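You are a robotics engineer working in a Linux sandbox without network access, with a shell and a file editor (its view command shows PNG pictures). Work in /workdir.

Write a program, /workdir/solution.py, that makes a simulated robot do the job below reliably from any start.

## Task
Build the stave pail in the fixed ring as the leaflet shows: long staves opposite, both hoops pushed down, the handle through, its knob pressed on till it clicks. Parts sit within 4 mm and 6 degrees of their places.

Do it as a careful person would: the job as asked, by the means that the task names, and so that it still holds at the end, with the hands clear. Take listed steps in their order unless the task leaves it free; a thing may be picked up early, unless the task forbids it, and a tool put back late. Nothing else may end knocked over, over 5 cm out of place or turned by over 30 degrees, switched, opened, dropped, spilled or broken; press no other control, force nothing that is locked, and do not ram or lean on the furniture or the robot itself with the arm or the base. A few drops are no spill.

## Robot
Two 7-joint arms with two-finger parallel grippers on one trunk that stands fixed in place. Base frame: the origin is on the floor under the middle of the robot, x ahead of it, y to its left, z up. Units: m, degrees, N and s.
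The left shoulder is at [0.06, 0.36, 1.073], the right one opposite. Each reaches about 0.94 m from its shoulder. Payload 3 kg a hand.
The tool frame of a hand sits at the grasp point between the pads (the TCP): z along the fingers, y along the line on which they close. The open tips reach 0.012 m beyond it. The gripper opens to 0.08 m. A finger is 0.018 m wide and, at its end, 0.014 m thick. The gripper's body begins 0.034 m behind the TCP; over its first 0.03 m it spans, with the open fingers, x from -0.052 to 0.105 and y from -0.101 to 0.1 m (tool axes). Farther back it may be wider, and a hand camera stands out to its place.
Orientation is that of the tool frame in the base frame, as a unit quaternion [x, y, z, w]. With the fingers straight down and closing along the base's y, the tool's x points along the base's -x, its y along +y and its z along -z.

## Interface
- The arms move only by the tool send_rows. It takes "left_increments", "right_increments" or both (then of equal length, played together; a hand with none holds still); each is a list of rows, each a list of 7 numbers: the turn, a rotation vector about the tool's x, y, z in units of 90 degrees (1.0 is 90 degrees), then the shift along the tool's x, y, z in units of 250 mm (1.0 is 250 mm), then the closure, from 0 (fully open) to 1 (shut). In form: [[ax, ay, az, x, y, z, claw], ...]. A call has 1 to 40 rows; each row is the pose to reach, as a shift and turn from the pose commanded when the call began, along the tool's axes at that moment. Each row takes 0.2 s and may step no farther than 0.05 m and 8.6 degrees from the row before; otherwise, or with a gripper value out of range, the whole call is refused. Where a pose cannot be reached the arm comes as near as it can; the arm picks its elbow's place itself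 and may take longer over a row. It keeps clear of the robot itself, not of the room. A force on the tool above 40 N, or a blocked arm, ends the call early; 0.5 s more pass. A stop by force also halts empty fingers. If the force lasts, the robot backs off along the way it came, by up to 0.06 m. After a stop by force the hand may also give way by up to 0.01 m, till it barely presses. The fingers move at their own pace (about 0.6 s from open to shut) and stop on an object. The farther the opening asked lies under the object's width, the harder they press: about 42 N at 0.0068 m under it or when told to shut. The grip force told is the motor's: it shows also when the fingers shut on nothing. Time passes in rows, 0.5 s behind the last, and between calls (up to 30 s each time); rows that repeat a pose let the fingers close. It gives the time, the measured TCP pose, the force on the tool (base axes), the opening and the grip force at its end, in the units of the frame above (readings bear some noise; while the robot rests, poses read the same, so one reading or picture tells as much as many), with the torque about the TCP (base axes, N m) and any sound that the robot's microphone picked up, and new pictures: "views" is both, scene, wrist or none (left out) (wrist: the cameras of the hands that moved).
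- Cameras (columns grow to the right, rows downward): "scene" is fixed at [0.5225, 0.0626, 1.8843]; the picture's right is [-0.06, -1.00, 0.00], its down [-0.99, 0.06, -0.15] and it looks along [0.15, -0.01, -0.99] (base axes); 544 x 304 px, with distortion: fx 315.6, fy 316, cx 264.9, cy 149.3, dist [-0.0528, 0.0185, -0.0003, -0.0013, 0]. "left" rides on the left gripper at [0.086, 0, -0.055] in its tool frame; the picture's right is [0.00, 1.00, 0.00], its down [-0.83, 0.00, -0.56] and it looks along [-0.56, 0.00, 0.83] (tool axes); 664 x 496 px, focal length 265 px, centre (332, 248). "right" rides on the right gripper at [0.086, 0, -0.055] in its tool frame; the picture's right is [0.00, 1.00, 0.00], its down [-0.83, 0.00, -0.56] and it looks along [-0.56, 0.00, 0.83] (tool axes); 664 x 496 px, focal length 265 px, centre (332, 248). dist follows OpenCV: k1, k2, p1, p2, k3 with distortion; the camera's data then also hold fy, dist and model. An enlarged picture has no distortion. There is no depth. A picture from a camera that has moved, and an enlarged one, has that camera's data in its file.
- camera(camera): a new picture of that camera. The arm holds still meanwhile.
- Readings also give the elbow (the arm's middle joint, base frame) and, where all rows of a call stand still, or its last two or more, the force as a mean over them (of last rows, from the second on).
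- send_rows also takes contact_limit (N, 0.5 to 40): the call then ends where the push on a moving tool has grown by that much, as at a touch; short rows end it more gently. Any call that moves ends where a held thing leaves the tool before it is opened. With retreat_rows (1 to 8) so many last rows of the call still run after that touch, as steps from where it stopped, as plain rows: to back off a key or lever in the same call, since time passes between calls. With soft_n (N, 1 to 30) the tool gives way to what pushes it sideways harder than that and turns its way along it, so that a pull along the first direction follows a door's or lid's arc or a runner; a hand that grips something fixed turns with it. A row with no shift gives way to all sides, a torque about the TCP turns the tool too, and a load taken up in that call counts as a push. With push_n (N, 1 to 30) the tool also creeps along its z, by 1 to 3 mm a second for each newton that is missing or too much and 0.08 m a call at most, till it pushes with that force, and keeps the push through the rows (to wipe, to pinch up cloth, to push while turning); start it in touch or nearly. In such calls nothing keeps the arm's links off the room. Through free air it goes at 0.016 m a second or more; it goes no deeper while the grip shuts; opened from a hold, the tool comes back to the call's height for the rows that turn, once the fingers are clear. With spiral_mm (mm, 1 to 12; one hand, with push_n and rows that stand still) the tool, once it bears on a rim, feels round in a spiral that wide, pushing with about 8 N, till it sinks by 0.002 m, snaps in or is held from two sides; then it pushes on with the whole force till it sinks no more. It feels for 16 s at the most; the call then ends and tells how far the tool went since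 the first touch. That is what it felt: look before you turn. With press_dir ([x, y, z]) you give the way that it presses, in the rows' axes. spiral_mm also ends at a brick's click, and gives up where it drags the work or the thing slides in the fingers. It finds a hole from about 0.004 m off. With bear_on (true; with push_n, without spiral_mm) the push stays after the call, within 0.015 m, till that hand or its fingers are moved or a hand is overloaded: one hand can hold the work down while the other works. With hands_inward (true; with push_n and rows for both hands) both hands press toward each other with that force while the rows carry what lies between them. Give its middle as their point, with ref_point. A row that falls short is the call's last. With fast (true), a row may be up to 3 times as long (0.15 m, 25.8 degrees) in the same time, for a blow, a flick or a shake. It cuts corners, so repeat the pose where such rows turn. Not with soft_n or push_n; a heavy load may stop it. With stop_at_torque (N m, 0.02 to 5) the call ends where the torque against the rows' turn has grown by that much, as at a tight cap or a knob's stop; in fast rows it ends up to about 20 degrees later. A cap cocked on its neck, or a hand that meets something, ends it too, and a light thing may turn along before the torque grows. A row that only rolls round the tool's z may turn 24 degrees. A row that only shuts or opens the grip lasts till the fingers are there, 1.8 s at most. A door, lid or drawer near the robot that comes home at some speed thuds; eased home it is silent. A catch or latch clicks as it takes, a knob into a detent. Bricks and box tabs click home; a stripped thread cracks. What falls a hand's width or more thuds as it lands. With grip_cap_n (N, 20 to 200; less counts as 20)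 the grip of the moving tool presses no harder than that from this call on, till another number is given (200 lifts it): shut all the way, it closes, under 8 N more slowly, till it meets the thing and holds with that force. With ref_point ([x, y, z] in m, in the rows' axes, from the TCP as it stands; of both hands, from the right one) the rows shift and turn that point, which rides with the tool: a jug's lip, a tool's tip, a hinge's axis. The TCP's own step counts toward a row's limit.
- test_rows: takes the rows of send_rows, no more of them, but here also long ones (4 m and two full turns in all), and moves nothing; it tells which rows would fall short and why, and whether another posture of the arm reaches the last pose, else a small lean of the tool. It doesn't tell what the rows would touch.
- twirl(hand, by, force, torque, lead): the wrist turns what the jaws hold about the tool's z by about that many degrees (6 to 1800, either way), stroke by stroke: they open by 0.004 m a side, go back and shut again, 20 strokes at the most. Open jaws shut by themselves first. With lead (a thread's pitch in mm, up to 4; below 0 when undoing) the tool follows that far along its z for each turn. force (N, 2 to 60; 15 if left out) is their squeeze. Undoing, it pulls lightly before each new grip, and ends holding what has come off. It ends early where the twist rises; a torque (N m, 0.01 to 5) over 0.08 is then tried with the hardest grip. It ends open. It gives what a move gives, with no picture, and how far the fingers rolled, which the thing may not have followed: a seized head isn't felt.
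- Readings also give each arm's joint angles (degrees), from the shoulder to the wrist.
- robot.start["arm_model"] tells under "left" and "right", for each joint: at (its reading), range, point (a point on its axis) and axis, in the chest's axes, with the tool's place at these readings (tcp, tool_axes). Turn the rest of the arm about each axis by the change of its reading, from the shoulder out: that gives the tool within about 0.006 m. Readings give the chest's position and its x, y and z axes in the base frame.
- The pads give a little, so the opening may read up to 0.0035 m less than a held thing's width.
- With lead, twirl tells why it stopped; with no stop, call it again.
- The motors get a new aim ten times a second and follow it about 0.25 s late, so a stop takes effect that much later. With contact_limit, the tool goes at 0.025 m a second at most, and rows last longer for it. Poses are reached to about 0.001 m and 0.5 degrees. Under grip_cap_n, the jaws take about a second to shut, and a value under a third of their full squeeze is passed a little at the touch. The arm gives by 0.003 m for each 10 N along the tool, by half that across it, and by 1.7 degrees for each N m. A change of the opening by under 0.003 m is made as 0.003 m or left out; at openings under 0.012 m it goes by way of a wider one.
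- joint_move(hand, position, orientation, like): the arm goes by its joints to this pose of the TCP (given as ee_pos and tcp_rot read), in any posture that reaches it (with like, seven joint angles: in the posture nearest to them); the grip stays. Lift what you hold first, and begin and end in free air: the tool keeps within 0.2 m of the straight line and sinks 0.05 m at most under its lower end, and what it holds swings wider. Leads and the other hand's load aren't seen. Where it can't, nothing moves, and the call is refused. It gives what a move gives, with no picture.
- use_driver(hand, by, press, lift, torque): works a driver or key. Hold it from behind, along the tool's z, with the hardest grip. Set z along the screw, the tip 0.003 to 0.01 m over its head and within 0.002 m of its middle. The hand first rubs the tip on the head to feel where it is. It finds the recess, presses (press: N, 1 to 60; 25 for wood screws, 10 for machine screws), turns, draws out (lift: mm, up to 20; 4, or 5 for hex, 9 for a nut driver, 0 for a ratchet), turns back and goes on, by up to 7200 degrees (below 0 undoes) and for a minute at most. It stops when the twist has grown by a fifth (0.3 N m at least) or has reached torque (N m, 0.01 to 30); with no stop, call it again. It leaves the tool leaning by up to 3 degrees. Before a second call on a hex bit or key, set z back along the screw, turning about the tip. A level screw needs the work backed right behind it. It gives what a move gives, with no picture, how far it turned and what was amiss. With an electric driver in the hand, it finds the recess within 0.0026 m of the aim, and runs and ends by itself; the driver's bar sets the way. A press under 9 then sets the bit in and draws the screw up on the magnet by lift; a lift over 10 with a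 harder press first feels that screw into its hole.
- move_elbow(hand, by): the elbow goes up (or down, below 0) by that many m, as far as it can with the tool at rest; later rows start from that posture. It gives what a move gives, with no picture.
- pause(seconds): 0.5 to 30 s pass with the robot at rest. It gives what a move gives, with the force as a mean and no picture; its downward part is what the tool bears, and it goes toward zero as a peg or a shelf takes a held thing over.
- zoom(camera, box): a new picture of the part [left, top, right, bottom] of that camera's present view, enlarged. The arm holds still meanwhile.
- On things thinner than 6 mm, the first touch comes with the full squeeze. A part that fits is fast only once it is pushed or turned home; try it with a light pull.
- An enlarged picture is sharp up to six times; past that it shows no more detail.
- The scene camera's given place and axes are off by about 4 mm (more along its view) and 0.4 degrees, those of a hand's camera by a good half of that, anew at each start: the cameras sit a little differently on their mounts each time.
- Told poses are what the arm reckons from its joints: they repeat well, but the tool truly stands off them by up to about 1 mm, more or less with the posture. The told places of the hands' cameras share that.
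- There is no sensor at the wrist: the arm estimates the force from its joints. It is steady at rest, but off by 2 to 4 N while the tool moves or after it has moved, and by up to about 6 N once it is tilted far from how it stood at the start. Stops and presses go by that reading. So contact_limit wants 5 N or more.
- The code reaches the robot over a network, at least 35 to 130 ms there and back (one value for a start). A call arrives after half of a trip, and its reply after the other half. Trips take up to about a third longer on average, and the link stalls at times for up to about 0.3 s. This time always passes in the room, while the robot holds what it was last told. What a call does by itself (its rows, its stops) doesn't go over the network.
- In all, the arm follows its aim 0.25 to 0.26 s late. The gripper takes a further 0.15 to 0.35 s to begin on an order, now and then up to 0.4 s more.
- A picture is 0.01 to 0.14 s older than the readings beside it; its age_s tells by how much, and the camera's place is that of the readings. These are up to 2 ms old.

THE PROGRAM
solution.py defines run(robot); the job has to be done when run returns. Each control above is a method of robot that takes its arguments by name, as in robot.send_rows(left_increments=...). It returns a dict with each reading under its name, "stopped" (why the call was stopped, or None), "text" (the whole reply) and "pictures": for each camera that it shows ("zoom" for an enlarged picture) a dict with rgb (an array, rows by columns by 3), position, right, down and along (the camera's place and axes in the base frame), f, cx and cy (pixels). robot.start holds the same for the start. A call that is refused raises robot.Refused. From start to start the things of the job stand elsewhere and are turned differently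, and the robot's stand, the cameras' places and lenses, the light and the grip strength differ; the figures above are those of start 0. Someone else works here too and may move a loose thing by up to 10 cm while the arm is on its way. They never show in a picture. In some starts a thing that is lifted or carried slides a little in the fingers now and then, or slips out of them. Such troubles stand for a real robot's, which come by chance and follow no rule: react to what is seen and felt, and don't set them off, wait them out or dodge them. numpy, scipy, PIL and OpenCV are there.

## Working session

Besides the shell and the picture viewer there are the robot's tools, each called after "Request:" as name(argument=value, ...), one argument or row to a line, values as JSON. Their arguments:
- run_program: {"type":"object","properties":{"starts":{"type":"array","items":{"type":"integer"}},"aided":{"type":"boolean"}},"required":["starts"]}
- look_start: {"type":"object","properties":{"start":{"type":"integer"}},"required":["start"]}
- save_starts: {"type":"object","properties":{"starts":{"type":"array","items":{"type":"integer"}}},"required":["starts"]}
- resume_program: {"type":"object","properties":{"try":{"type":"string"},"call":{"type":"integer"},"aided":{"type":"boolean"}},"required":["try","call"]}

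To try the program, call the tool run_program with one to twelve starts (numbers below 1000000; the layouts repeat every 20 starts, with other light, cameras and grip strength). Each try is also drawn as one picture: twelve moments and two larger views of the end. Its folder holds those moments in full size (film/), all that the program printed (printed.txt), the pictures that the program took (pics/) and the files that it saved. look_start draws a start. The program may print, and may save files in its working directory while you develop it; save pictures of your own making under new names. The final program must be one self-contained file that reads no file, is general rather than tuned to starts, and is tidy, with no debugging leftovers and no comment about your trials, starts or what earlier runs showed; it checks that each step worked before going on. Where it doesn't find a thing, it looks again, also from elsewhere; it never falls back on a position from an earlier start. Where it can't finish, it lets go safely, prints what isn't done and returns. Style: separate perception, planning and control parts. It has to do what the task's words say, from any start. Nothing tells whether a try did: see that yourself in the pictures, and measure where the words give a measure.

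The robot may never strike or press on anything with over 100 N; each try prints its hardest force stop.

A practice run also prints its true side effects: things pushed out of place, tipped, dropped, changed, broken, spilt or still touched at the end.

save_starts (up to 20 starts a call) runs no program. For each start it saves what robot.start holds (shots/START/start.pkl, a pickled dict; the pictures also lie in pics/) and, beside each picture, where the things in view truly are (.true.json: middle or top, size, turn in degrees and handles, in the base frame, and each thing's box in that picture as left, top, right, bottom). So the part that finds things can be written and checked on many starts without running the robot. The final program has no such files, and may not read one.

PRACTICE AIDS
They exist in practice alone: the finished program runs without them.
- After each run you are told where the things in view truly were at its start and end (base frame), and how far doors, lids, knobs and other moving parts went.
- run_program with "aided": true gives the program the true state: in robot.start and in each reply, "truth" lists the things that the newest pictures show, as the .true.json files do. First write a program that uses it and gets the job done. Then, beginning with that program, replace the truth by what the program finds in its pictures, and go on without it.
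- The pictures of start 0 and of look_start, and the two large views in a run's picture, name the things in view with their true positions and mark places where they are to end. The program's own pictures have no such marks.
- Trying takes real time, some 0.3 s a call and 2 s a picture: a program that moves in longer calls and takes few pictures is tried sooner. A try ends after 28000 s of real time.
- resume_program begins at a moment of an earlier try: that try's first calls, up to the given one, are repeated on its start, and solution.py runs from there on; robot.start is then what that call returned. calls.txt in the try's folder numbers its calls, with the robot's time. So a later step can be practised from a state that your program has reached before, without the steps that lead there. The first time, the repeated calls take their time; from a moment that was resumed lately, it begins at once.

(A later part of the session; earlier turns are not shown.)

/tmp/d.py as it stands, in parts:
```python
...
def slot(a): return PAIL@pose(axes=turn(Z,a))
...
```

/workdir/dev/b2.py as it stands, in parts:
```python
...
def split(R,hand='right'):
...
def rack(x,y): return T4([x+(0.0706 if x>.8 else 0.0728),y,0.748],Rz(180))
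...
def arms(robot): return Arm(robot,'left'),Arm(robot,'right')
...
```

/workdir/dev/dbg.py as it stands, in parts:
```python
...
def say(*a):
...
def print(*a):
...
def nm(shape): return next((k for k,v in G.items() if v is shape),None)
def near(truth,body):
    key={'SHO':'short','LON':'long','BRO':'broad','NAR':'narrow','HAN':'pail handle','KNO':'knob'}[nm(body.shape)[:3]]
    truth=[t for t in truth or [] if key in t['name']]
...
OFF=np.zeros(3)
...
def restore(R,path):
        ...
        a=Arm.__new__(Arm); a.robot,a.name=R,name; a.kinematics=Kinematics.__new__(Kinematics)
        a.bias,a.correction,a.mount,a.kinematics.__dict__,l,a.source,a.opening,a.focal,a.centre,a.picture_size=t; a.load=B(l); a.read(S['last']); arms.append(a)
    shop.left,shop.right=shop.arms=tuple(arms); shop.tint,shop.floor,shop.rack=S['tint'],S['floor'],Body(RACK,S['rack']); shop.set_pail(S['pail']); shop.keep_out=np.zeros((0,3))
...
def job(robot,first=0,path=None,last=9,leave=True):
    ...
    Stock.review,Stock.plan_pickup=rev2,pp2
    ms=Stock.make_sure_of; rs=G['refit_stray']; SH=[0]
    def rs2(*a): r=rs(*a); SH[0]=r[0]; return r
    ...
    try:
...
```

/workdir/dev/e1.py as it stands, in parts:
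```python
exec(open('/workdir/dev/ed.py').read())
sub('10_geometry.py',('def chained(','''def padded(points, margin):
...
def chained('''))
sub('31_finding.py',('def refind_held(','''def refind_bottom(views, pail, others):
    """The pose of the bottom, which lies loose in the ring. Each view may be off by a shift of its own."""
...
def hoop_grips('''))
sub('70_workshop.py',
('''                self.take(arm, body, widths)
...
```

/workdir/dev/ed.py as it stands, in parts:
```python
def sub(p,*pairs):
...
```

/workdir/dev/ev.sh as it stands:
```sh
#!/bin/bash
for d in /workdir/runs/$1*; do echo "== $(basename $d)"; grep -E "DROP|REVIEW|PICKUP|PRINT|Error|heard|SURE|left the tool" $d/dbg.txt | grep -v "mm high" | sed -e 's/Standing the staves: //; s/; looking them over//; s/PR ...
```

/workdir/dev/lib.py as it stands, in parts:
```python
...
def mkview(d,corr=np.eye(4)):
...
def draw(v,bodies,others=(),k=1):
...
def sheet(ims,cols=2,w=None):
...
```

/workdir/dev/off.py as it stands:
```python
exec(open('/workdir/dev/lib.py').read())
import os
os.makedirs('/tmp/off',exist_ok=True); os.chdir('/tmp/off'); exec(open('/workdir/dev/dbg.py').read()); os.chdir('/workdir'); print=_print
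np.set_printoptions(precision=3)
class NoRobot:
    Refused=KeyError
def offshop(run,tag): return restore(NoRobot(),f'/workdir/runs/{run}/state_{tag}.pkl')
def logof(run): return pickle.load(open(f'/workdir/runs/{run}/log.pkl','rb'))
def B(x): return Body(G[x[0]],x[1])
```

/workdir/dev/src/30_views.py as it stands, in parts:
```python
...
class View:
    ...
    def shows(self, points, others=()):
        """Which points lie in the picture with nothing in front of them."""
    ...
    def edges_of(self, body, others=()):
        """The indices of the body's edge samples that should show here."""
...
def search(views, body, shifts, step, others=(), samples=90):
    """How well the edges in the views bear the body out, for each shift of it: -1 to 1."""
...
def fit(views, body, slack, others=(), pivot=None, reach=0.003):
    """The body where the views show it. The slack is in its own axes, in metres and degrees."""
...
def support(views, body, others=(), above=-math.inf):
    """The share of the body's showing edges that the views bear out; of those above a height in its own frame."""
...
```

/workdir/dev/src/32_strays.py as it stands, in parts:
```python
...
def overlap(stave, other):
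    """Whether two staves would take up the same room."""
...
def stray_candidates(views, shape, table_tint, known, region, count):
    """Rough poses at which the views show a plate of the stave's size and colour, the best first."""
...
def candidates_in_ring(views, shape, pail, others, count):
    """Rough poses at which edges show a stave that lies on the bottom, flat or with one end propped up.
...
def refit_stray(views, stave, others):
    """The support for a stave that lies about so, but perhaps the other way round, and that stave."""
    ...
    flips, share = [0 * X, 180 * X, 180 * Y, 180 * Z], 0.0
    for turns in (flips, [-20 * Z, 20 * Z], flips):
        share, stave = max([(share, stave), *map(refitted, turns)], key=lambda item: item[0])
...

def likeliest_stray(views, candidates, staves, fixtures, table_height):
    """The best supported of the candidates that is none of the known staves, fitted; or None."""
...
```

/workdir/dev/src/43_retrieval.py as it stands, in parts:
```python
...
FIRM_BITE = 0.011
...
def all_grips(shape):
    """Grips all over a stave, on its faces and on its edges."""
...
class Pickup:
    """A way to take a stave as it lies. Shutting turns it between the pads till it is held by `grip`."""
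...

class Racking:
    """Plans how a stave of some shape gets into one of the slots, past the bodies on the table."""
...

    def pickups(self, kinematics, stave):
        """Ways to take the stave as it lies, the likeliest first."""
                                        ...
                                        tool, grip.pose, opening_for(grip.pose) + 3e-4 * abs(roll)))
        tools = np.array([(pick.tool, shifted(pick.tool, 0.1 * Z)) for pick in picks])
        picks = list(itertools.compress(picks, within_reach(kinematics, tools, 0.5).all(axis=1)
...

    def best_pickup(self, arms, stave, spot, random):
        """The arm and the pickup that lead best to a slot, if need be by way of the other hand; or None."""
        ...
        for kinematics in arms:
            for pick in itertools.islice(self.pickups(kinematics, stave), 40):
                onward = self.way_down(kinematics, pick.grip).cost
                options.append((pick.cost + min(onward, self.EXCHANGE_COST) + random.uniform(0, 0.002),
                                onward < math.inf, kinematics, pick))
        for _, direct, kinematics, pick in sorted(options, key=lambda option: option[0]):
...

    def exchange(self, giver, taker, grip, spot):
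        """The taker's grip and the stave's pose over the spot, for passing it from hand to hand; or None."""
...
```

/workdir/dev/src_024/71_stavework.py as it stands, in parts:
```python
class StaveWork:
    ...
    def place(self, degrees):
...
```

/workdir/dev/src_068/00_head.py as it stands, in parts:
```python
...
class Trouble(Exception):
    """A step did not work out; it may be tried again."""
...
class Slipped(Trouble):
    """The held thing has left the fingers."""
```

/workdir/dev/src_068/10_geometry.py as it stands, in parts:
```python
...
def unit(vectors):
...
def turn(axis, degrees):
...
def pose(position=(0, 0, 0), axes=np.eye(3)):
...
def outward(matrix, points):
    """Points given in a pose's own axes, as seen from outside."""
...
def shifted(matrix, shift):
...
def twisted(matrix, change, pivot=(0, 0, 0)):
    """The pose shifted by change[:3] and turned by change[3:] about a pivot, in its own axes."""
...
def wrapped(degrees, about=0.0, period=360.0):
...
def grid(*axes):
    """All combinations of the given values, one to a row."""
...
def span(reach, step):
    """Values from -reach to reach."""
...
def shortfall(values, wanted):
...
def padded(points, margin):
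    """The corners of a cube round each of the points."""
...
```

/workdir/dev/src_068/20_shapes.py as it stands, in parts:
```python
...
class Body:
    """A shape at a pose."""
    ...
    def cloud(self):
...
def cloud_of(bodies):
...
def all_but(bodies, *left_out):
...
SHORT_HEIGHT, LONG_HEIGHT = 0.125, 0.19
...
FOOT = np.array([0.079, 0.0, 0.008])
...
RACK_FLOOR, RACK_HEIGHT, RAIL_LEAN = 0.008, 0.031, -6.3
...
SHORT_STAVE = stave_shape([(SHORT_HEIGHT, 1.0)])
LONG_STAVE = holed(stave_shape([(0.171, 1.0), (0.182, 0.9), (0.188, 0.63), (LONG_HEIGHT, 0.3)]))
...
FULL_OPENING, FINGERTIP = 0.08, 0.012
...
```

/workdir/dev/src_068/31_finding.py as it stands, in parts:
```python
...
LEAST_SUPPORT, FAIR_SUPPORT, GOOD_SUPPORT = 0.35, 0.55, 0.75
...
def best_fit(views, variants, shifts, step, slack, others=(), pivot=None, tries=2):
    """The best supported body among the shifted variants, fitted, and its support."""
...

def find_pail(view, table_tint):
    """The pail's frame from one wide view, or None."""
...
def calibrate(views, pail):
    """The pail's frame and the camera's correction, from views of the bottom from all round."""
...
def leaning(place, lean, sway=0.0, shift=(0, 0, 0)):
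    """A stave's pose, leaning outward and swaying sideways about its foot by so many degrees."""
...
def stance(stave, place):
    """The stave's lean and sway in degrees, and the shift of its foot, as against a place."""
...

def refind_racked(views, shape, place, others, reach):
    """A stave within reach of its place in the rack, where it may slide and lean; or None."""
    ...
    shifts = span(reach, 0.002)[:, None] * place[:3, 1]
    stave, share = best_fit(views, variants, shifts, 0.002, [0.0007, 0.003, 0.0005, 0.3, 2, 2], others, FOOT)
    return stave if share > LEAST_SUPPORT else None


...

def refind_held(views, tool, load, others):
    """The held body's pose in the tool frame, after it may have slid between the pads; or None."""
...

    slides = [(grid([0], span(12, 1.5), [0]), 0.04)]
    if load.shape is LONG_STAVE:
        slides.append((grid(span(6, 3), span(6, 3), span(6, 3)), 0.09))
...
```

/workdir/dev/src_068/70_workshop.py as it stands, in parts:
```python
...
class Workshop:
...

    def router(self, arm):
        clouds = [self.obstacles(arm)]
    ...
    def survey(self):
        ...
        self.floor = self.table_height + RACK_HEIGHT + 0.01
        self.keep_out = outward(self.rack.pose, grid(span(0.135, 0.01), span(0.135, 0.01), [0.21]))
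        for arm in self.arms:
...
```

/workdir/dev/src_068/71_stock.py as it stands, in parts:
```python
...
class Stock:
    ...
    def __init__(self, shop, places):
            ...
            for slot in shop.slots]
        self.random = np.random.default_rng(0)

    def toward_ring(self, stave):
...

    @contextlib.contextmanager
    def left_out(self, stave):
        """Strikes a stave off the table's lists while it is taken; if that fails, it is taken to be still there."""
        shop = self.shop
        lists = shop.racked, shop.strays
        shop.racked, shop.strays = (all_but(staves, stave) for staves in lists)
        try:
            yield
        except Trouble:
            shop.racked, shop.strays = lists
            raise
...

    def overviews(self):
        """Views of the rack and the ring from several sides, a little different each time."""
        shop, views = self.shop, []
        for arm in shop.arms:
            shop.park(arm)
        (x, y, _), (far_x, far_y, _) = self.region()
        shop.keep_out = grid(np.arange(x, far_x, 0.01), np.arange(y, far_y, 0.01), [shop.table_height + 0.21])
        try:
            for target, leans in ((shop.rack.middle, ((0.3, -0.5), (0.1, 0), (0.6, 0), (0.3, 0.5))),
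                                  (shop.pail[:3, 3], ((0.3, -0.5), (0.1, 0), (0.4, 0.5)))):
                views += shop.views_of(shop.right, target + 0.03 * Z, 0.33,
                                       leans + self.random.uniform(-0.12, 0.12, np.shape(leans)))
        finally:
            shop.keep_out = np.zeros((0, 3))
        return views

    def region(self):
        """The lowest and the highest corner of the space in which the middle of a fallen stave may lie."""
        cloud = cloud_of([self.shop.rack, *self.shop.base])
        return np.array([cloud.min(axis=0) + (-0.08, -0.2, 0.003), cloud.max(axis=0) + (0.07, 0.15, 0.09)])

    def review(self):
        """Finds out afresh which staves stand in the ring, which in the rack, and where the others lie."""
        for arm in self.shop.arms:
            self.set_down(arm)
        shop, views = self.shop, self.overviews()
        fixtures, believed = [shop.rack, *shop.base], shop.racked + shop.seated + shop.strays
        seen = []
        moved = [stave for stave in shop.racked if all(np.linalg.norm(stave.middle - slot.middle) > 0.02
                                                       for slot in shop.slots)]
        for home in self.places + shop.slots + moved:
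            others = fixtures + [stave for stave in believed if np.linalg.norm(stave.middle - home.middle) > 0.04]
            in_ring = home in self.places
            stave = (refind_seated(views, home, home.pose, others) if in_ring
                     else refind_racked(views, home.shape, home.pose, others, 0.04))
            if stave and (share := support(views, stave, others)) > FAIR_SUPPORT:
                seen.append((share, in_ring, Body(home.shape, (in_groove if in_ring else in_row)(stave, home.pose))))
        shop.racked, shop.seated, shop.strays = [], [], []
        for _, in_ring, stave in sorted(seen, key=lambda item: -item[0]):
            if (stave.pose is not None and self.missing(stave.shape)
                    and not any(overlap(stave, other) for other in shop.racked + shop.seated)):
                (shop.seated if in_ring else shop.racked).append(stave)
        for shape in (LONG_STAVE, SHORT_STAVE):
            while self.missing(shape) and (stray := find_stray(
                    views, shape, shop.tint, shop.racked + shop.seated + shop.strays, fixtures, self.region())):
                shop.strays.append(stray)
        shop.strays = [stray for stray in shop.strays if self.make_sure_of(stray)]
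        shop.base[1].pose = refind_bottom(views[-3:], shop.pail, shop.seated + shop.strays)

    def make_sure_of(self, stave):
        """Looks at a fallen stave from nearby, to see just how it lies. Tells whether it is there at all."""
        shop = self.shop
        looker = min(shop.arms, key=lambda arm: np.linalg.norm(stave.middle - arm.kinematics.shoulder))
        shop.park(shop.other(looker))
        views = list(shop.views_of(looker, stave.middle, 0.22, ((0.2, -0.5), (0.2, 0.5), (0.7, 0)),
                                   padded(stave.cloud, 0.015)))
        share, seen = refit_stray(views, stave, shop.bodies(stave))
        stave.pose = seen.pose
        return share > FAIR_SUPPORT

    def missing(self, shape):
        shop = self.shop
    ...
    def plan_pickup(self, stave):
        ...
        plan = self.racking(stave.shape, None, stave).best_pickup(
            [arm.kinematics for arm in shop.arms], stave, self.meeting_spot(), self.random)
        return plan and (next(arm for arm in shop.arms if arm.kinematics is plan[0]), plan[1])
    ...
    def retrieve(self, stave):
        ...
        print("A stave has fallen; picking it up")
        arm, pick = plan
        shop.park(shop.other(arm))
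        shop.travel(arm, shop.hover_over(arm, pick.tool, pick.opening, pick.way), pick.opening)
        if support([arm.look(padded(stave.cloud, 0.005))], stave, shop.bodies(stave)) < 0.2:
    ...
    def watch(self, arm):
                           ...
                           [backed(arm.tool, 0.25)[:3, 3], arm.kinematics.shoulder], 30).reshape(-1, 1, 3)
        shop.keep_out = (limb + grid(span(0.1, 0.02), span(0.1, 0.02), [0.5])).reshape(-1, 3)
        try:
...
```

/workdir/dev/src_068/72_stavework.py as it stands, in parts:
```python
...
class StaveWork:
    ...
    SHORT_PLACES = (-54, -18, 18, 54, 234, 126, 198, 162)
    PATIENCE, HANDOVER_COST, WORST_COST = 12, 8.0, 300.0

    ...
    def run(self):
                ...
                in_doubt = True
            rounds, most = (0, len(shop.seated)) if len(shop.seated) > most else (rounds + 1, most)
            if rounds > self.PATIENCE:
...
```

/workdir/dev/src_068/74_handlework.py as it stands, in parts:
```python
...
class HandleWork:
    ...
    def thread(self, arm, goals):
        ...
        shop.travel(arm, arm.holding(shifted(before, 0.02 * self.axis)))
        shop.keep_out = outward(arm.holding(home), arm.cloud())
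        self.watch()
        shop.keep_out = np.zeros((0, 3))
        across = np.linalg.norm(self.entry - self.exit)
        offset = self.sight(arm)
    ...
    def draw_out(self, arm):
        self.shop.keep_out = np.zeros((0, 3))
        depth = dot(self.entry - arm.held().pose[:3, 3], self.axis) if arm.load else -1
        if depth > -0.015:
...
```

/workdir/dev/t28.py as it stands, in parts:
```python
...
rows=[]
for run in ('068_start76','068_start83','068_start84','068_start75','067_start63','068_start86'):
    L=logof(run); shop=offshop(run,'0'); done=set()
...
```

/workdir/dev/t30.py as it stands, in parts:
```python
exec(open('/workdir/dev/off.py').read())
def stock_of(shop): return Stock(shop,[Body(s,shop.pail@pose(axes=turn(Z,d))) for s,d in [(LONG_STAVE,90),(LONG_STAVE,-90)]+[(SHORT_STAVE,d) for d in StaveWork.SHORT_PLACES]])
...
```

```bash
cd /workdir; for r in 067_start46 067_start62 068_start75 068_start84 068_start83; do echo $r; grep -E "=== seat|held SHO|no way down|mm high|racked lean" runs/$r/dbg.txt | grep -B2 -A2 "no way down" | grep -B1 -A3 -E "shift \[ ?-(8|9|1[0-9])" | cut -c1-150 | sed 's/PRINT Standing the staves: //'; done; grep -h "=== seat" runs/06[78]*/dbg.txt | awk '{k=$4" "$5; n[k]++; s[k]+=$7; if($7>m[k])m[k]=$7} END{for(k in n) print k,n[k],s[k]/n[k],m[k]}' | sort -n
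```

```text
067_start46
[258] racked lean 0.0 sway 0.0 foot [-0.3 -0.9  0.1] sup 0.91 vs truth [-0.6  0.6  0.6] tilt 0/0.0
[267] held SHO shift [-8.9 -0.3  1.5] turn [-0.2  5.  -1.6] sup 0.89 vs truth [ 0.3  0.1 -0.2] tilt 13/13.2
[267] as it is held, there is no way down to the stave's place; looking them over
[273] held SHO shift [ 0.4  0.3 -0.3] turn [-0.2 -0.1 -0.1] sup 0.82 vs truth [-0.3  0.1  0.5] tilt 0/0.4
[275] held SHO shift [ 0.1 -0.1 -0.3] turn [ 0.  0. -0.] sup 0.85 vs truth [0.1 0.6 0.2] tilt 1/0.3
067_start62
[478] racked lean -0.1 sway -0.0 foot [  0.3 -12.6  -0. ] sup 0.68 vs truth [-1.  12.9  0.5] tilt 0/0.1
[488] held SHO shift [-11.8  -1.1  -5.2] turn [ 0.1 -0.  -0.7] sup 0.80 vs truth [ 0.5  0.7 -0.3] tilt 2/2.4
[488] as it is held, there is no way down to the stave's place; looking them over
[496] held SHO shift [-0.4  1.5 -0. ] turn [-0.1  0.2 -0.4] sup 0.78 vs truth [-0.1 -0.3 -0.1] tilt 1/0.8
[498] held SHO shift [0.3 0.2 0.1] turn [ 0.2 -0.1 -0.1] sup 0.81 vs truth [-0.  -0.2  0.2] tilt 0/0.3
068_start75
[207] held SHO shift [-0.6  0.6  0.4] turn [ 0.4 -0.1  1.3] sup 0.87 vs truth [0.8 0.  0.2] tilt 6/6.1
[209] held SHO shift [-8.2 -1.2  9.1] turn [-0.1  3.3  0. ] sup 0.80 vs truth [ 6.1  2.1 -6.8] tilt 7/6.1
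[210] as it is held, there is no way down to the stave's place; looking them over
[215] held SHO shift [ 9.2  1.3 -8.8] turn [ 0.1 -3.3  0.3] sup 0.80 vs truth [-0.2 -0.   0.3] tilt 3/3.2
[217] held SHO shift [ 0.3  0.1 -0.3] turn [-0.  -0.  -0.1] sup 0.80 vs truth [-0.8 -0.2 -0.2] tilt 0/0.3
--
[468] racked lean -0.0 sway -0.0 foot [ -0.3 -11.5   0. ] sup 0.72 vs truth [-0.5 11.7  0.6] tilt 0/0.0
[478] held SHO shift [-10.9   0.2  -4. ] turn [-0.1  0.1 -0.8] sup 0.85 vs truth [0.5 0.3 0.5] tilt 2/2.4
[478] as it is held, there is no way down to the stave's place; looking them over
[486] held SHO shift [ 0.1 -1.  -0. ] turn [ 0.2  0.1 -0.1] sup 0.66 vs truth [0.  0.4 0.5] tilt 0/0.0
[488] held SHO shift [ 0.1  0.1 -0.1] turn [-0.1  0.   0.1] sup 0.73 vs truth [-0.6 -0.  -0.4] tilt 0/0.1
068_start84
[608] racked lean -0.0 sway -0.0 foot [  0. -12.   0.] sup 0.75 vs truth [-1.2 12.1  0.6] tilt 0/0.0
[618] held SHO shift [-12.8   1.1  -4.7] turn [-0.1  3.2 -0.4] sup 0.74 vs truth [0.3 0.9 0.8] tilt 6/5.6
[618] as it is held, there is no way down to the stave's place; looking them over
[626] held SHO shift [-1.2 -1.5  0.3] turn [0.  0.2 0.1] sup 0.74 vs truth [-1. -0.  0.] tilt 1/0.4
[628] held SHO shift [-0.3  0.7  0.2] turn [ 0.2  0.1 -0.1] sup 0.75 vs truth [-0.2  0.5 -0.3] tilt 0/0.1
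068_start83
[953] racked lean 0.8 sway -0.1 foot [-1.2  9.9 -0.1] sup 0.69 vs truth [-1.2 -9.6  0.5] tilt 0/0.8
[961] held SHO shift [-12.6  -1.5  -1.6] turn [-0.3  2.9  1.2] sup 0.86 vs truth [-0.6 -0.4 -0.6] tilt 7/6.8
[961] as it is held, there is no way down to the stave's place; looking them over
[967] held SHO shift [-0.7  0.3 -0.7] turn [ 0.1 -0.2  0.1] sup 0.83 vs truth [-1.1  0.1 -0.1] tilt 0/0.1
[969] held SHO shift [-0.1  0.   0.3] turn [-0.1 -0.   0.1] sup 0.85 vs truth [-1.7 -0.1 -0.5] tilt 0/0.3
-162 right 18 0.6 0.7
-126 right 19 0.478947 0.6
-90 right 19 0.2 0.4
-54 left 21 27.0429 33.4
-18 left 19 6.3 7.2
18 left 19 7.85263 12.4
54 left 24 32.3583 43.1
90 left 20 7.645 9.4
126 right 22 1.33182 1.5
162 right 17 0.511765 0.6
```

```bash
cd /workdir; cat > dev/t31.py <<'E'
exec(open('/workdir/dev/off.py').read())
ims=[]
for run,c in (('067_start62',478),('068_start75',468),('068_start84',608),('068_start83',953)):
    e=[e for e in logof(run) if e['fn']=='refind_racked' and e['views'][0]['call']==c][0]
    views=[mkview(e['views'][0])]; shape,place,others,reach=e['args']; shape=G[shape]; others=[B(x) for x in others]
    a=fit(views,Body(shape,place),[0.0007, 0.003, 0.0005, 0.3, 2, 2],others,FOOT); w=Body(shape,e['out'])
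    sh=span(.014,.002)[:,None]*place[:3,1]
    print(run,stance(a,place),support(views,a,others),support(views,w,others),search(views,Body(shape,place),sh,.002,others))
    ims.append(draw(views[0],[w],others))
e=[e for e in logof('068_start75') if e['fn']=='refind_held' and e['views'][0]['call']==209][0]
views=[mkview(e['views'][0])]; tool,load,others=e['args']; load=B(load); others=[B(x) for x in others]
print(support(views,Body(load.shape,tool@load.pose),others),support(views,Body(load.shape,tool@e['out']),others))
ims=ims[:2]+[draw(views[0],[Body(load.shape,tool@load.pose)],others),draw(views[0],[Body(load.shape,tool@e['out'])],others)]
sheet(ims,2)
E
rm -f pics/m.png; python3 dev/t31.py
```

```text
067_start62 (0.031229184550207952, -0.08509150267072445, array([0.   , 0.001, 0.   ])) 0.8859476288469579 0.6696331171024767 [0.281 0.289 0.27  0.261 0.25  0.248 0.252 0.26  0.213 0.171 0.157 0.144 0.131 0.119 0.112]
068_start75 (-0.007207872000382896, -0.02650175178147059, array([-0.001, -0.   , -0.   ])) 0.8889852294635877 0.7160264942089024 [0.294 0.311 0.298 0.295 0.29  0.285 0.278 0.282 0.22  0.189 0.171 0.169 0.159 0.146 0.134]
068_start84 (0.022227579911167146, 0.06257192960115593, array([-0., -0.,  0.])) 0.8272222445293725 0.7378598704585342 [0.31  0.329 0.317 0.314 0.309 0.308 0.311 0.327 0.287 0.272 0.261 0.257 0.247 0.234 0.221]
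068_start83 (0.12832214265828024, 0.048933520266553426, array([0.   , 0.001, 0.   ])) 0.8036692421778132 0.6737445500811755 [0.171 0.173 0.185 0.198 0.201 0.218 0.253 0.291 0.278 0.278 0.278 0.274 0.285 0.306 0.31 ]
0.566825771720836 0.80028125241511
```

View /workdir/pics/m.png

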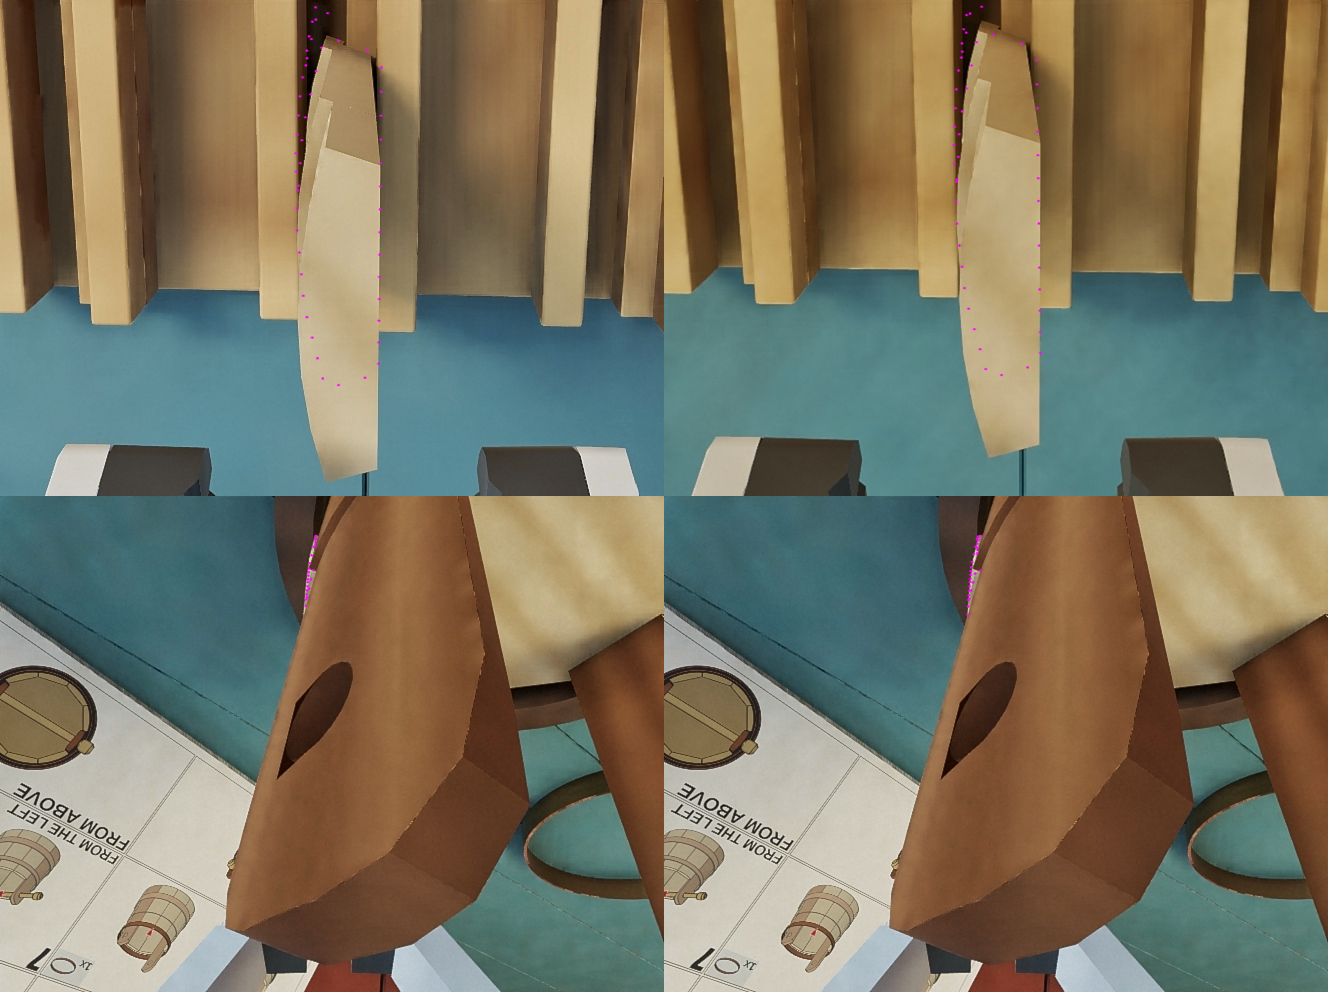

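```bash
cd /workdir; cat > dev/t32.py <<'E'
exec(open('/workdir/dev/off.py').read())
rows=[]
for run in ('068_start75','068_start84','068_start83','068_start77','068_start78','068_start80','067_start63'):
    shop=offshop(run,'0')
    for e in logof(run):
        if e['fn']!='refind_held' or e['out'] is None: continue
        tool,load,others=e['args']; load=B(load); others=[B(x) for x in others]
        views=[mkview(v) for v in e['views']]
        b0=Body(load.shape,tool@load.pose); b=Body(load.shape,tool@e['out'])
        votes=sum(load.shape.votes[v.edges_of(b0,others)].sum() for v in views)
        key={'SHO':'short','LON':'long','BRO':'broad','NAR':'narrow','HAN':'pail handle','KNO':'knob'}[nm(b.shape)[:3]]
        T=[t for v in e['views'] for t in v['truth'] if key in t['name']]
        if T: rows.append((key,round(votes),round(1e3*min(np.linalg.norm(b.middle-t['centre']+OFF) for t in T),1)))
for key in set(r[0] for r in rows):
    R=sorted(r[1:] for r in rows if r[0]==key); print(key,len(R),'median',R[len(R)//2][0],[(a,float(b)) for a,b in R[:14]],'worst',sorted([(float(b),a) for a,b in R])[-4:])
E
python3 dev/t32.py
cat > dev/t33.py <<'E'
exec(open('/workdir/dev/t30.py').read().split('if __name__')[0])
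for run,tag,deg in (('068_start84','s5',54),('068_start83','s5',54),('068_start83','s2',-54),('068_start77','s5',54)):
    shop=offshop(run,tag); W=StaveWork(shop); W.stock=stock_of(shop); place=shop.pail@pose(axes=turn(Z,deg)); around=Surroundings(shop.seated,place)
    for arm in shop.arms:
      P=[(W.plan(arm,s,s.pose,place,around),s) for s in W.stock.foremost(SHORT_STAVE)]; p,s=min(P,key=lambda x:x[0].cost)
      if p.cost==math.inf: print(run,deg,arm.name,'inf'); continue
      st=Body(SHORT_STAVE,leaning(place,p.lean,p.sway,p.rise*Z)); tool=st.pose@p.grip; k=arm.kinematics
      print(run,deg,arm.name,'cost %.1f lean %.1f sway %.1f rise %.1f'%(p.cost,p.lean,p.sway,p.rise*1e3),p.grip[:3,3]*1e3,p.grip[:3,2],'gap %.1f'%(1e3*around.hand_gaps(tool,LET_GO_OPENING).min()),'spare %.1f src %.1f twist %.0f'%(1e3*k.spare(tool),1e3*k.spare(shifted(s.pose,.06*Z)@p.grip),k.twist_room(tool)),tool[:3,0],tool[:3,2])
E
python3 dev/t33.py
```

```text
knob 15 median 50 [(48, 1.4), (49, 0.8), (50, 0.9), (50, 0.9), (50, 0.9), (50, 1.3), (50, 1.7), (50, 1.8), (50, 1.9), (50, 2.0), (50, 2.1), (50, 2.2), (50, 2.3), (50, 2.5)] worst [(2.1, 50), (2.2, 50), (2.3, 50), (2.5, 50)]
broad 15 median 65 [(44, 0.8), (47, 0.3), (48, 0.3), (60, 1.2), (62, 1.3), (62, 1.7), (63, 1.3), (65, 1.9), (71, 0.8), (71, 1.1), (71, 1.1), (72, 0.8), (72, 1.1), (77, 0.7)] worst [(1.3, 62), (1.3, 63), (1.7, 62), (1.9, 65)]
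narrow 15 median 74 [(54, 0.8), (62, 0.8), (64, 1.1), (69, 0.8), (72, 0.7), (72, 0.8), (74, 0.9), (74, 0.9), (78, 0.6), (78, 2.5), (79, 1.2), (80, 0.6), (80, 1.0), (81, 1.2)] worst [(1.1, 64), (1.2, 79), (1.2, 81), (2.5, 78)]
long 38 median 71 [(50, 0.8), (50, 1.1), (51, 0.6), (51, 0.8), (51, 1.1), (51, 1.1), (51, 1.7), (52, 0.5), (52, 0.6), (52, 0.8), (52, 1.8), (53, 0.3), (53, 0.7), (53, 1.2)] worst [(1.7, 72), (1.8, 52), (2.0, 71), (2.0, 75)]
pail handle 83 median 75 [(25, 2.1), (26, 2.3), (26, 2.9), (27, 1.5), (27, 1.7), (60, 0.3), (60, 0.7), (60, 1.0), (61, 0.4), (61, 0.8), (61, 0.9), (61, 1.4), (62, 1.3), (63, 1.2)] worst [(2.3, 26), (2.5, 74), (2.7, 78), (2.9, 26)]
short 173 median 68 [(13, 9.4), (16, 4.3), (19, 0.9), (25, 1.2), (26, 0.3), (31, 1.0), (33, 0.7), (34, 0.6), (35, 1.5), (39, 0.8), (42, 0.7), (42, 0.8), (43, 1.7), (45, 0.6)] worst [(1.8, 64), (2.2, 75), (4.3, 16), (9.4, 13)]
068_start84 54 left cost 36.5 lean -1.2 sway -0.0 rise 9.0 [ 68.144  -7.722 127.   ] [ 0.052 -0.079 -0.996] gap 3.0 spare 5.0 src 39.1 twist 137 [-0.802  0.592 -0.08 ] [ 0.108  0.012 -0.994]
068_start84 54 right inf
068_start83 54 left cost 28.7 lean -1.2 sway -0.0 rise 9.0 [ 68.144  -6.202 127.   ] [ 0.052 -0.065 -0.996] gap 2.9 spare 5.0 src 42.2 twist 137 [-0.804  0.591 -0.066] [ 0.097  0.021 -0.995]
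068_start83 54 right inf
068_start83 -54 left cost 21.4 lean -6.7 sway -1.9 rise 9.0 [ 68.144   5.243 127.   ] [ 0.052  0.151 -0.987] gap 2.4 spare 5.0 src 62.6 twist 60 [-0.79  -0.602 -0.116] [ 0.194 -0.066 -0.979]
068_start83 -54 right inf
068_start77 54 left cost 28.6 lean -1.1 sway -0.0 rise 9.0 [ 68.144  -8.23  127.   ] [ 0.052 -0.082 -0.995] gap 3.3 spare 5.0 src 38.5 twist 137 [-0.803  0.591 -0.083] [ 0.109  0.008 -0.994]
068_start77 54 right inf
```

```bash
cd /workdir; for d in runs/06[4-8]*; do [ -f $d/dbg.txt ] && grep -E "=== seat|mm high|PICKUP|REVIEW|does not find" $d/dbg.txt | awk -v d=$(basename $d) '/=== seat/{if(h)print d,p,h; p=$4" "$5;h=""} /PICKUP|REVIEW/{if(h)print d,p,h; p="rack";h=""} /mm high/{h=h" "$6} /does not find/{h=h" NG"} END{if(h)print d,p,h}'; done
```

```text
064_start68 -54   7
065_start69 -18   24 25 24 24 24 NG
065_start69 rack  18 17
065_start69 90   17 17
065_start69 90   18 17
065_start70 -54   22 22 22 22 21 NG
065_start70 -54   9
065_start70 18   14 10 4
065_start71 90   18 18
065_start71 90   13
067_start63 rack  18 18
067_start63 rack  18 18
068_start76 rack  17 18
068_start78 162 right  8
068_start79 -162 right  9
068_start83 -54 left  24 23
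068_start83 54 left  7 9 8
068_start83 18 left  11 12 7 13
068_start83 54 left  18 18
068_start83 -126 right  8
```

```bash
cd /workdir; cat > /tmp/e3.py <<'E'
exec(open('/workdir/dev/ed.py').read())
sub('31_finding.py',
("""    stave, share = best_fit(views, variants, shifts, 0.002, [0.0007, 0.003, 0.0005, 0.3, 2, 2], others, FOOT)
    return stave if share > LEAST_SUPPORT else None
""","""    slack = [0.0007, 0.003, 0.0005, 0.3, 2, 2]
    expected = fit(views, Body(shape, place), slack, others, FOOT)
    stave, share = max([(expected, support(views, expected, others)),
                        best_fit(views, variants, shifts, 0.002, slack, others, FOOT, 4)], key=lambda item: item[1])
    return stave if share > LEAST_SUPPORT else None
"""),
("""after it may have slid between the pads; or None.\"\"\"""","""after it may have slid between the pads; None if it hardly shows.\"\"\""""),
("""    slides = [(grid([0], span(12, 1.5), [0]), 0.04)]
""","""    if sum(load.shape.votes[view.edges_of(slid(np.zeros(6)), others)].sum() for view in views) < 22:
        return None
    slides = [(grid([0], span(12, 1.5), [0]), 0.04)]
"""))
sub('32_strays.py',
("for turns in (flips, [-20 * Z, 20 * Z], flips):","for turns in (flips, [-20 * Z, 20 * Z, -10 * Y, 10 * Y], flips):"),
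(('def likeliest_stray(',None),'''def sightings(views, candidates, staves, fixtures, table_height):
    """Those candidates, fitted, that the views bear out and that are none of the known staves, with their support."""
    fitted = [refit_stray(views, rough, staves + fixtures) for rough in candidates]
    return [(share, stave) for share, stave in fitted
            if share > FAIR_SUPPORT and stave.cloud[:, 2].min() > table_height - 0.004
            and not any(overlap(stave, other) for other in staves)]


'''))
sub('43_retrieval.py',
(("    def pickups(self","        tools = np.array([(pick.tool"),'''    def pickups(self, kinematics, stave, tried):
        """Ways to take the stave as it lies, the likeliest first. Those like the tried tool poses are less likely."""
        picks = [pick for grip in all_grips(self.shape) for pick in variants_of(grip, stave)]
        for pick, tool in itertools.product(picks, tried):
            pick.cost += 0.004 * (np.abs(pick.tool - tool) < [0.2, 0.2, 0.2, 0.015]).all()
'''),
("class Racking:",'''def variants_of(grip, stave):
    """Pickups by a grip, with the hand rolled this way and that against the stave, and opened wide or barely."""
    tool, lever = stave.pose @ grip.pose, np.linalg.norm(grip.pose[:3, 3] - stave.shape.middle)
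    rolls = (0, -6, 6, -12, 12) if on_edges(grip.pose) else (0, -12, 12, -25, 25, -40, 40)
    level = wrapped(math.degrees(math.atan2(-tool[2, 1], tool[2, 2])), period=180)
    for roll in (*rolls, level) if abs(level) < rolls[-1] else rolls:
        lost = np.mean(widths_for(grip.pose)) / 2 * math.sin(math.radians(abs(roll)))
        bite = grip.bite - (0.3 * lost if roll == level else lost)
        if bite > 0.003:
            rolled = twisted(tool, np.r_[0, 0, 0, math.radians(roll), 0, 0], FINGERTIP * Z)
            for narrowed in (0, 0.2):
                yield Pickup(1.5 * shortfall(bite, FIRM_BITE) + 2e-4 * abs(roll) + 0.02 * (lever + narrowed),
                             rolled, grip.pose, (1 - narrowed) * opening_for(grip.pose) + 3e-4 * abs(roll))


class Racking:'''),
("def best_pickup(self, arms, stave, spot, random):","def best_pickup(self, arms, stave, spot, tried):"),
("self.pickups(kinematics, stave), 40)","self.pickups(kinematics, stave, tried), 60)"),
("""                options.append((pick.cost + min(onward, self.EXCHANGE_COST) + random.uniform(0, 0.002),
                                onward < math.inf, kinematics, pick))""",
"""                options.append((pick.cost + min(onward, self.EXCHANGE_COST), onward < math.inf, kinematics, pick))"""))
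sub('71_stock.py',
("        self.random = np.random.default_rng(0)\n","        self.random, self.tried = np.random.default_rng(0), []\n"),
("self.meeting_spot(), self.random)","self.meeting_spot(), self.tried)"),
("""        arm, pick = plan
""","""        arm, pick = plan
        self.tried.append(pick.tool)
"""),
(("    def overviews(self):","    def region(self):"),'''    def overviews(self):
        """Wide views of the rack and the ring, a little different each time, and enlarged views of the ring."""
        def views_over(target, leans):
            return shop.views_of(shop.right, target + 0.03 * Z, 0.33,
                                 leans + self.random.uniform(-0.12, 0.12, np.shape(leans)))

        shop, close = self.shop, []
        for arm in shop.arms:
            shop.park(arm)
        (x, y, _), (far_x, far_y, _) = self.region()
        with shop.keeping_out_of(grid(np.arange(x, far_x, 0.01), np.arange(y, far_y, 0.01),
                                      [shop.table_height + 0.21])):
            wide = list(views_over(shop.rack.middle, ((0.3, -0.5), (0.1, 0), (0.6, 0), (0.3, 0.5))))
            for view in views_over(shop.pail[:3, 3], ((0.3, -0.5), (0.1, 0), (0.4, 0.5))):
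                wide.append(view)
                close.append(shop.right.look(cloud_of(shop.base + self.places)))
        if not close:
            raise Trouble("there is no way to look at the ring")
        return wide, close

'''),
(("    def review(self):","    def missing(self"),'''    def review(self):
        """Finds out afresh which staves stand in the ring, which in the rack, and where the others lie."""
        shop = self.shop
        for arm in shop.arms:
            self.set_down(arm)
        wide, close = self.overviews()
        self.count_standing(wide, close)
        phantoms = []
        for _ in range(3):
            known = list(shop.strays)
            for shape in (LONG_STAVE, SHORT_STAVE):
                while self.missing(shape) and (stray := self.find_stray(shape, wide, close, phantoms)):
                    shop.strays.append(stray)
            false = [stray for stray in all_but(shop.strays, *known) if not self.make_sure_of(stray)]
            if not false:
                break
            shop.strays, phantoms = all_but(shop.strays, *false), phantoms + false
        shop.base[1].pose = refind_bottom(close, shop.pail, shop.seated + shop.strays)

    def count_standing(self, wide, close):
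        """Lists the staves in the ring and in the rack. In the ring, only its top tells a stave from a gap."""
        def others(home):
            return [shop.rack, *shop.base] + [stave for stave in shop.racked + shop.seated + shop.strays
                                              if np.linalg.norm(stave.middle - home.middle) > 0.04]

        shop, seen = self.shop, []
        for home in self.places:
            stave = refind_seated(close, home, home.pose, others(home))
            if stave and (share := support(close, stave, others(home), SHORT_HEIGHT - 0.002)) > 0.45:
                seen.append((share, True, Body(home.shape, in_groove(stave, home.pose))))
        moved = [stave for stave in shop.racked
                 if all(np.linalg.norm(stave.middle - slot.middle) > 0.02 for slot in shop.slots)]
        for home in shop.slots + moved:
            stave = refind_racked(wide, home.shape, home.pose, others(home), 0.04)
            if stave and (share := support(wide, stave, others(home))) > FAIR_SUPPORT:
                seen.append((share, False, Body(home.shape, in_row(stave, home.pose))))
        shop.racked, shop.seated, shop.strays = [], [], []
        for _, in_ring, stave in sorted(seen, key=lambda item: -item[0]):
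            if (stave.pose is not None and self.missing(stave.shape)
                    and not any(overlap(stave, other) for other in shop.racked + shop.seated)):
                (shop.seated if in_ring else shop.racked).append(stave)

    def find_stray(self, shape, wide, close, phantoms):
        """One more fallen stave of that shape, away from the phantoms; or None."""
        shop = self.shop
        staves, fixtures = shop.racked + shop.seated + shop.strays, [shop.rack, *shop.base]
        anywhere = stray_candidates(wide, shape, shop.tint, staves + phantoms, self.region(), 5)
        in_ring = candidates_in_ring(close, shape, shop.pail, staves + fixtures, 4)
        seen = [(share, stave) for views, candidates in ((wide, anywhere), (close, in_ring))
                for share, stave in sightings(views, candidates, staves, fixtures, shop.table_height)
                if not any(overlap(stave, phantom) for phantom in phantoms)]
        return max(seen, key=lambda item: item[0], default=(0, None))[1]

    def make_sure_of(self, stave):
        """Looks at a fallen stave from nearby, to see just how it lies. Tells whether it is there at all."""
        shop = self.shop
        looker = min(shop.arms, key=lambda arm: np.linalg.norm(stave.middle - arm.kinematics.shoulder))
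        shop.park(shop.other(looker))
        views = list(shop.views_of(looker, stave.middle, 0.22, ((0.2, -0.5), (0.2, 0.5), (0.7, 0)),
                                   padded(stave.cloud, 0.015)))
        if not views:
            return True
        share, seen = refit_stray(views, stave, shop.bodies(stave))
        stave.pose = seen.pose
        return share > 0.48

'''),
(("        shop.keep_out = (limb","    def exchange("),'''        home = unit((watcher.kinematics.shoulder - middle) * [1, 1, 0])
        with (shop.keeping_out_of((limb + grid(span(0.1, 0.02), span(0.1, 0.02), [0.5])).reshape(-1, 3)),
              contextlib.suppress(NoWay)):
            shop.view(watcher, middle, home + 0.6 * Z, 0.28, 0)
            return [watcher]
        return []

'''))
sub('70_workshop.py',
("    def router(self, arm):",'''    @contextlib.contextmanager
    def keeping_out_of(self, points):
        """Counts the points among the obstacles for a while."""
        self.keep_out = points
        try:
            yield
        finally:
            self.keep_out = np.zeros((0, 3))

    def router(self, arm):'''),
(("        self.keep_out = outward(self.rack.pose, grid(span(0.135","    def find_pail("),'''        with self.keeping_out_of(outward(self.rack.pose, grid(span(0.135, 0.01), span(0.135, 0.01), [0.21]))):
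            for arm in self.arms:
                self.calibrate(arm)
            self.find_staves()
        self.floor = self.table_height + RACK_HEIGHT

'''))
sub('74_handlework.py',
("""        shop.keep_out = outward(arm.holding(home), arm.cloud())
        self.watch()
        shop.keep_out = np.zeros((0, 3))
""","""        with shop.keeping_out_of(outward(arm.holding(home), arm.cloud())):
            self.watch()
"""),
("""        self.shop.keep_out = np.zeros((0, 3))
""",""))
E
python3 /tmp/e3.py; python3 dev/t30.py; cat dev/lint.py
```

```text
    ('right', np.float64(10.9), 'edge', array([ 61.101,   0.   , 113.222]), array([ 0.313, -0.134, -0.94 ]), array([ 0.393,  0.92 , -0.   ]), 0.059894076418640765) 11
r704 [-18, 90, -90, -54]
    ('left', np.float64(10.2), 'edge', array([ 79.29 ,   0.   , 120.183]), array([ 0.763,  0.256, -0.594]), array([ 0.319, -0.948, -0.   ]), 0.072) 5
r901 [-18, 18, -90, 90, -54]
    ('left', np.float64(9.3), 'edge', array([ 79.232,   0.   , 102.026]), array([ 0.763,  0.256, -0.594]), array([ 0.319, -0.948, -0.   ]), 0.0576) 7
r1036 [-18, 18, 90, -90, 54, -54]
    ('left', np.float64(5.3), 'edge', array([ 79.232,   0.   , 102.026]), array([ 0.763,  0.256, -0.594]), array([ 0.319, -0.948, -0.   ]), 0.072) 7
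r1218 [90, 54, -90, 18, -18, 126, -126, -54]
    None 5
import ast,glob,builtins,re,sys,symtable
src=''.join(open(f).read() for f in sorted(glob.glob('/workdir/dev/src/[0-8]*.py'))); tree=ast.parse(src)
top=symtable.symtable(src,'s','exec'); G={s.get_name() for s in top.get_symbols() if s.is_assigned() or s.is_imported() or s.is_namespace()}
def walk(t):
    for s in t.get_symbols():
        if s.is_global() and s.is_referenced() and s.get_name() not in G and not hasattr(builtins,s.get_name()): print('undefined',s.get_name(),'in',t.get_name())
    for c in t.get_children(): walk(c)
walk(top)
names=set(G)|{n.name for n in ast.walk(tree) if isinstance(n,ast.FunctionDef)}
for n in sorted(names):
    if len(re.findall(r'\b'+n+r'\b',src))<2 and not n.startswith('__'): print('unused',n)
for k,l in enumerate(src.split('\n')):
    if len(l)>120: print('long',len(l),l[:60].strip())
```

```bash
cd /workdir; cat > /tmp/e4.py <<'E'
exec(open('/workdir/dev/ed.py').read())
sub('72_stavework.py',
("PATIENCE, HANDOVER_COST, WORST_COST = 12, 8.0, 300.0","PATIENCE, HANDOVER_COST, WORST_COST = 11, 8.0, 300.0"),
("""Goes on after a mishap, unless too many rounds go by with no stave added.\"\"\"""","""Goes on after a mishap, unless too many rounds go by with no stave added. Smooth ones count less.\"\"\""""),
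("else (rounds + 1, most)","else (rounds + 0.3 + 0.7 * in_doubt, most)"))
s=open('/workdir/dev/dbg.py').read()
s=s.replace("""    ms=Stock.make_sure_of; rs""","""    ms=Stock.make_sure_of; rs""")
s=s.replace("a.read(S['last']); arms.append(a)","a.read(S['last']); arms.append(a)")
open('/workdir/dev/dbg.py','w').write(s)
E
python3 /tmp/e4.py; cat > dev/m4.py <<'E'
def inject(robot,shapes,count,picks,carry=0.5):
    rng=np.random.default_rng(int(np.asarray(robot.start['pictures']['left']['rgb'],np.int64).sum()))
    chosen=set(rng.choice(picks,count,replace=False).tolist()); N=[0]; mode=[None]; take,send=Workshop.take,Arm._send
    def drop(arm,why):
        say('DROP',why,nm(arm.load.shape),arm.held().middle*1e3); arm.load=None; arm.grip(min(arm.width+.008,.08)); arm.grip(arm.opening); raise Slipped('it slipped out of the fingers')
    def take2(s,arm,body,widths):
        mode[0]=None; take(s,arm,body,widths)
        if body.shape not in shapes: return
        N[0]+=1
        if N[0]-1 in chosen:
            if rng.random()<carry: mode[0]='carry'
            else: drop(arm,'lift')
    def send2(arm,poses,**o):
        if mode[0] and arm.load and not o and len(poses)>=8:
            mode[0]=None; send(arm,poses[:rng.integers(3,len(poses)+1)]); drop(arm,'carry')
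        return send(arm,poses,**o)
    Workshop.take,Arm._send=take2,send2
def run(robot):
    inject(robot,(LONG_STAVE,SHORT_STAVE),3,12); job(robot,last=1)
E
python3 dev/lint.py; grep -n "^import\|^from" dev/src/00_head.py; dev/b.sh dev/m4.py; sed -i 's/SURE|left/SURE|left/' dev/ev.sh
```

```text
7:import contextlib
8:import functools
9:import itertools
10:import math
11:from dataclasses import dataclass
13:import cv2
14:import numpy as np
15:from scipy.optimize import least_squares
16:from scipy.spatial import ConvexHull
17:from scipy.spatial.transform import Rotation
```

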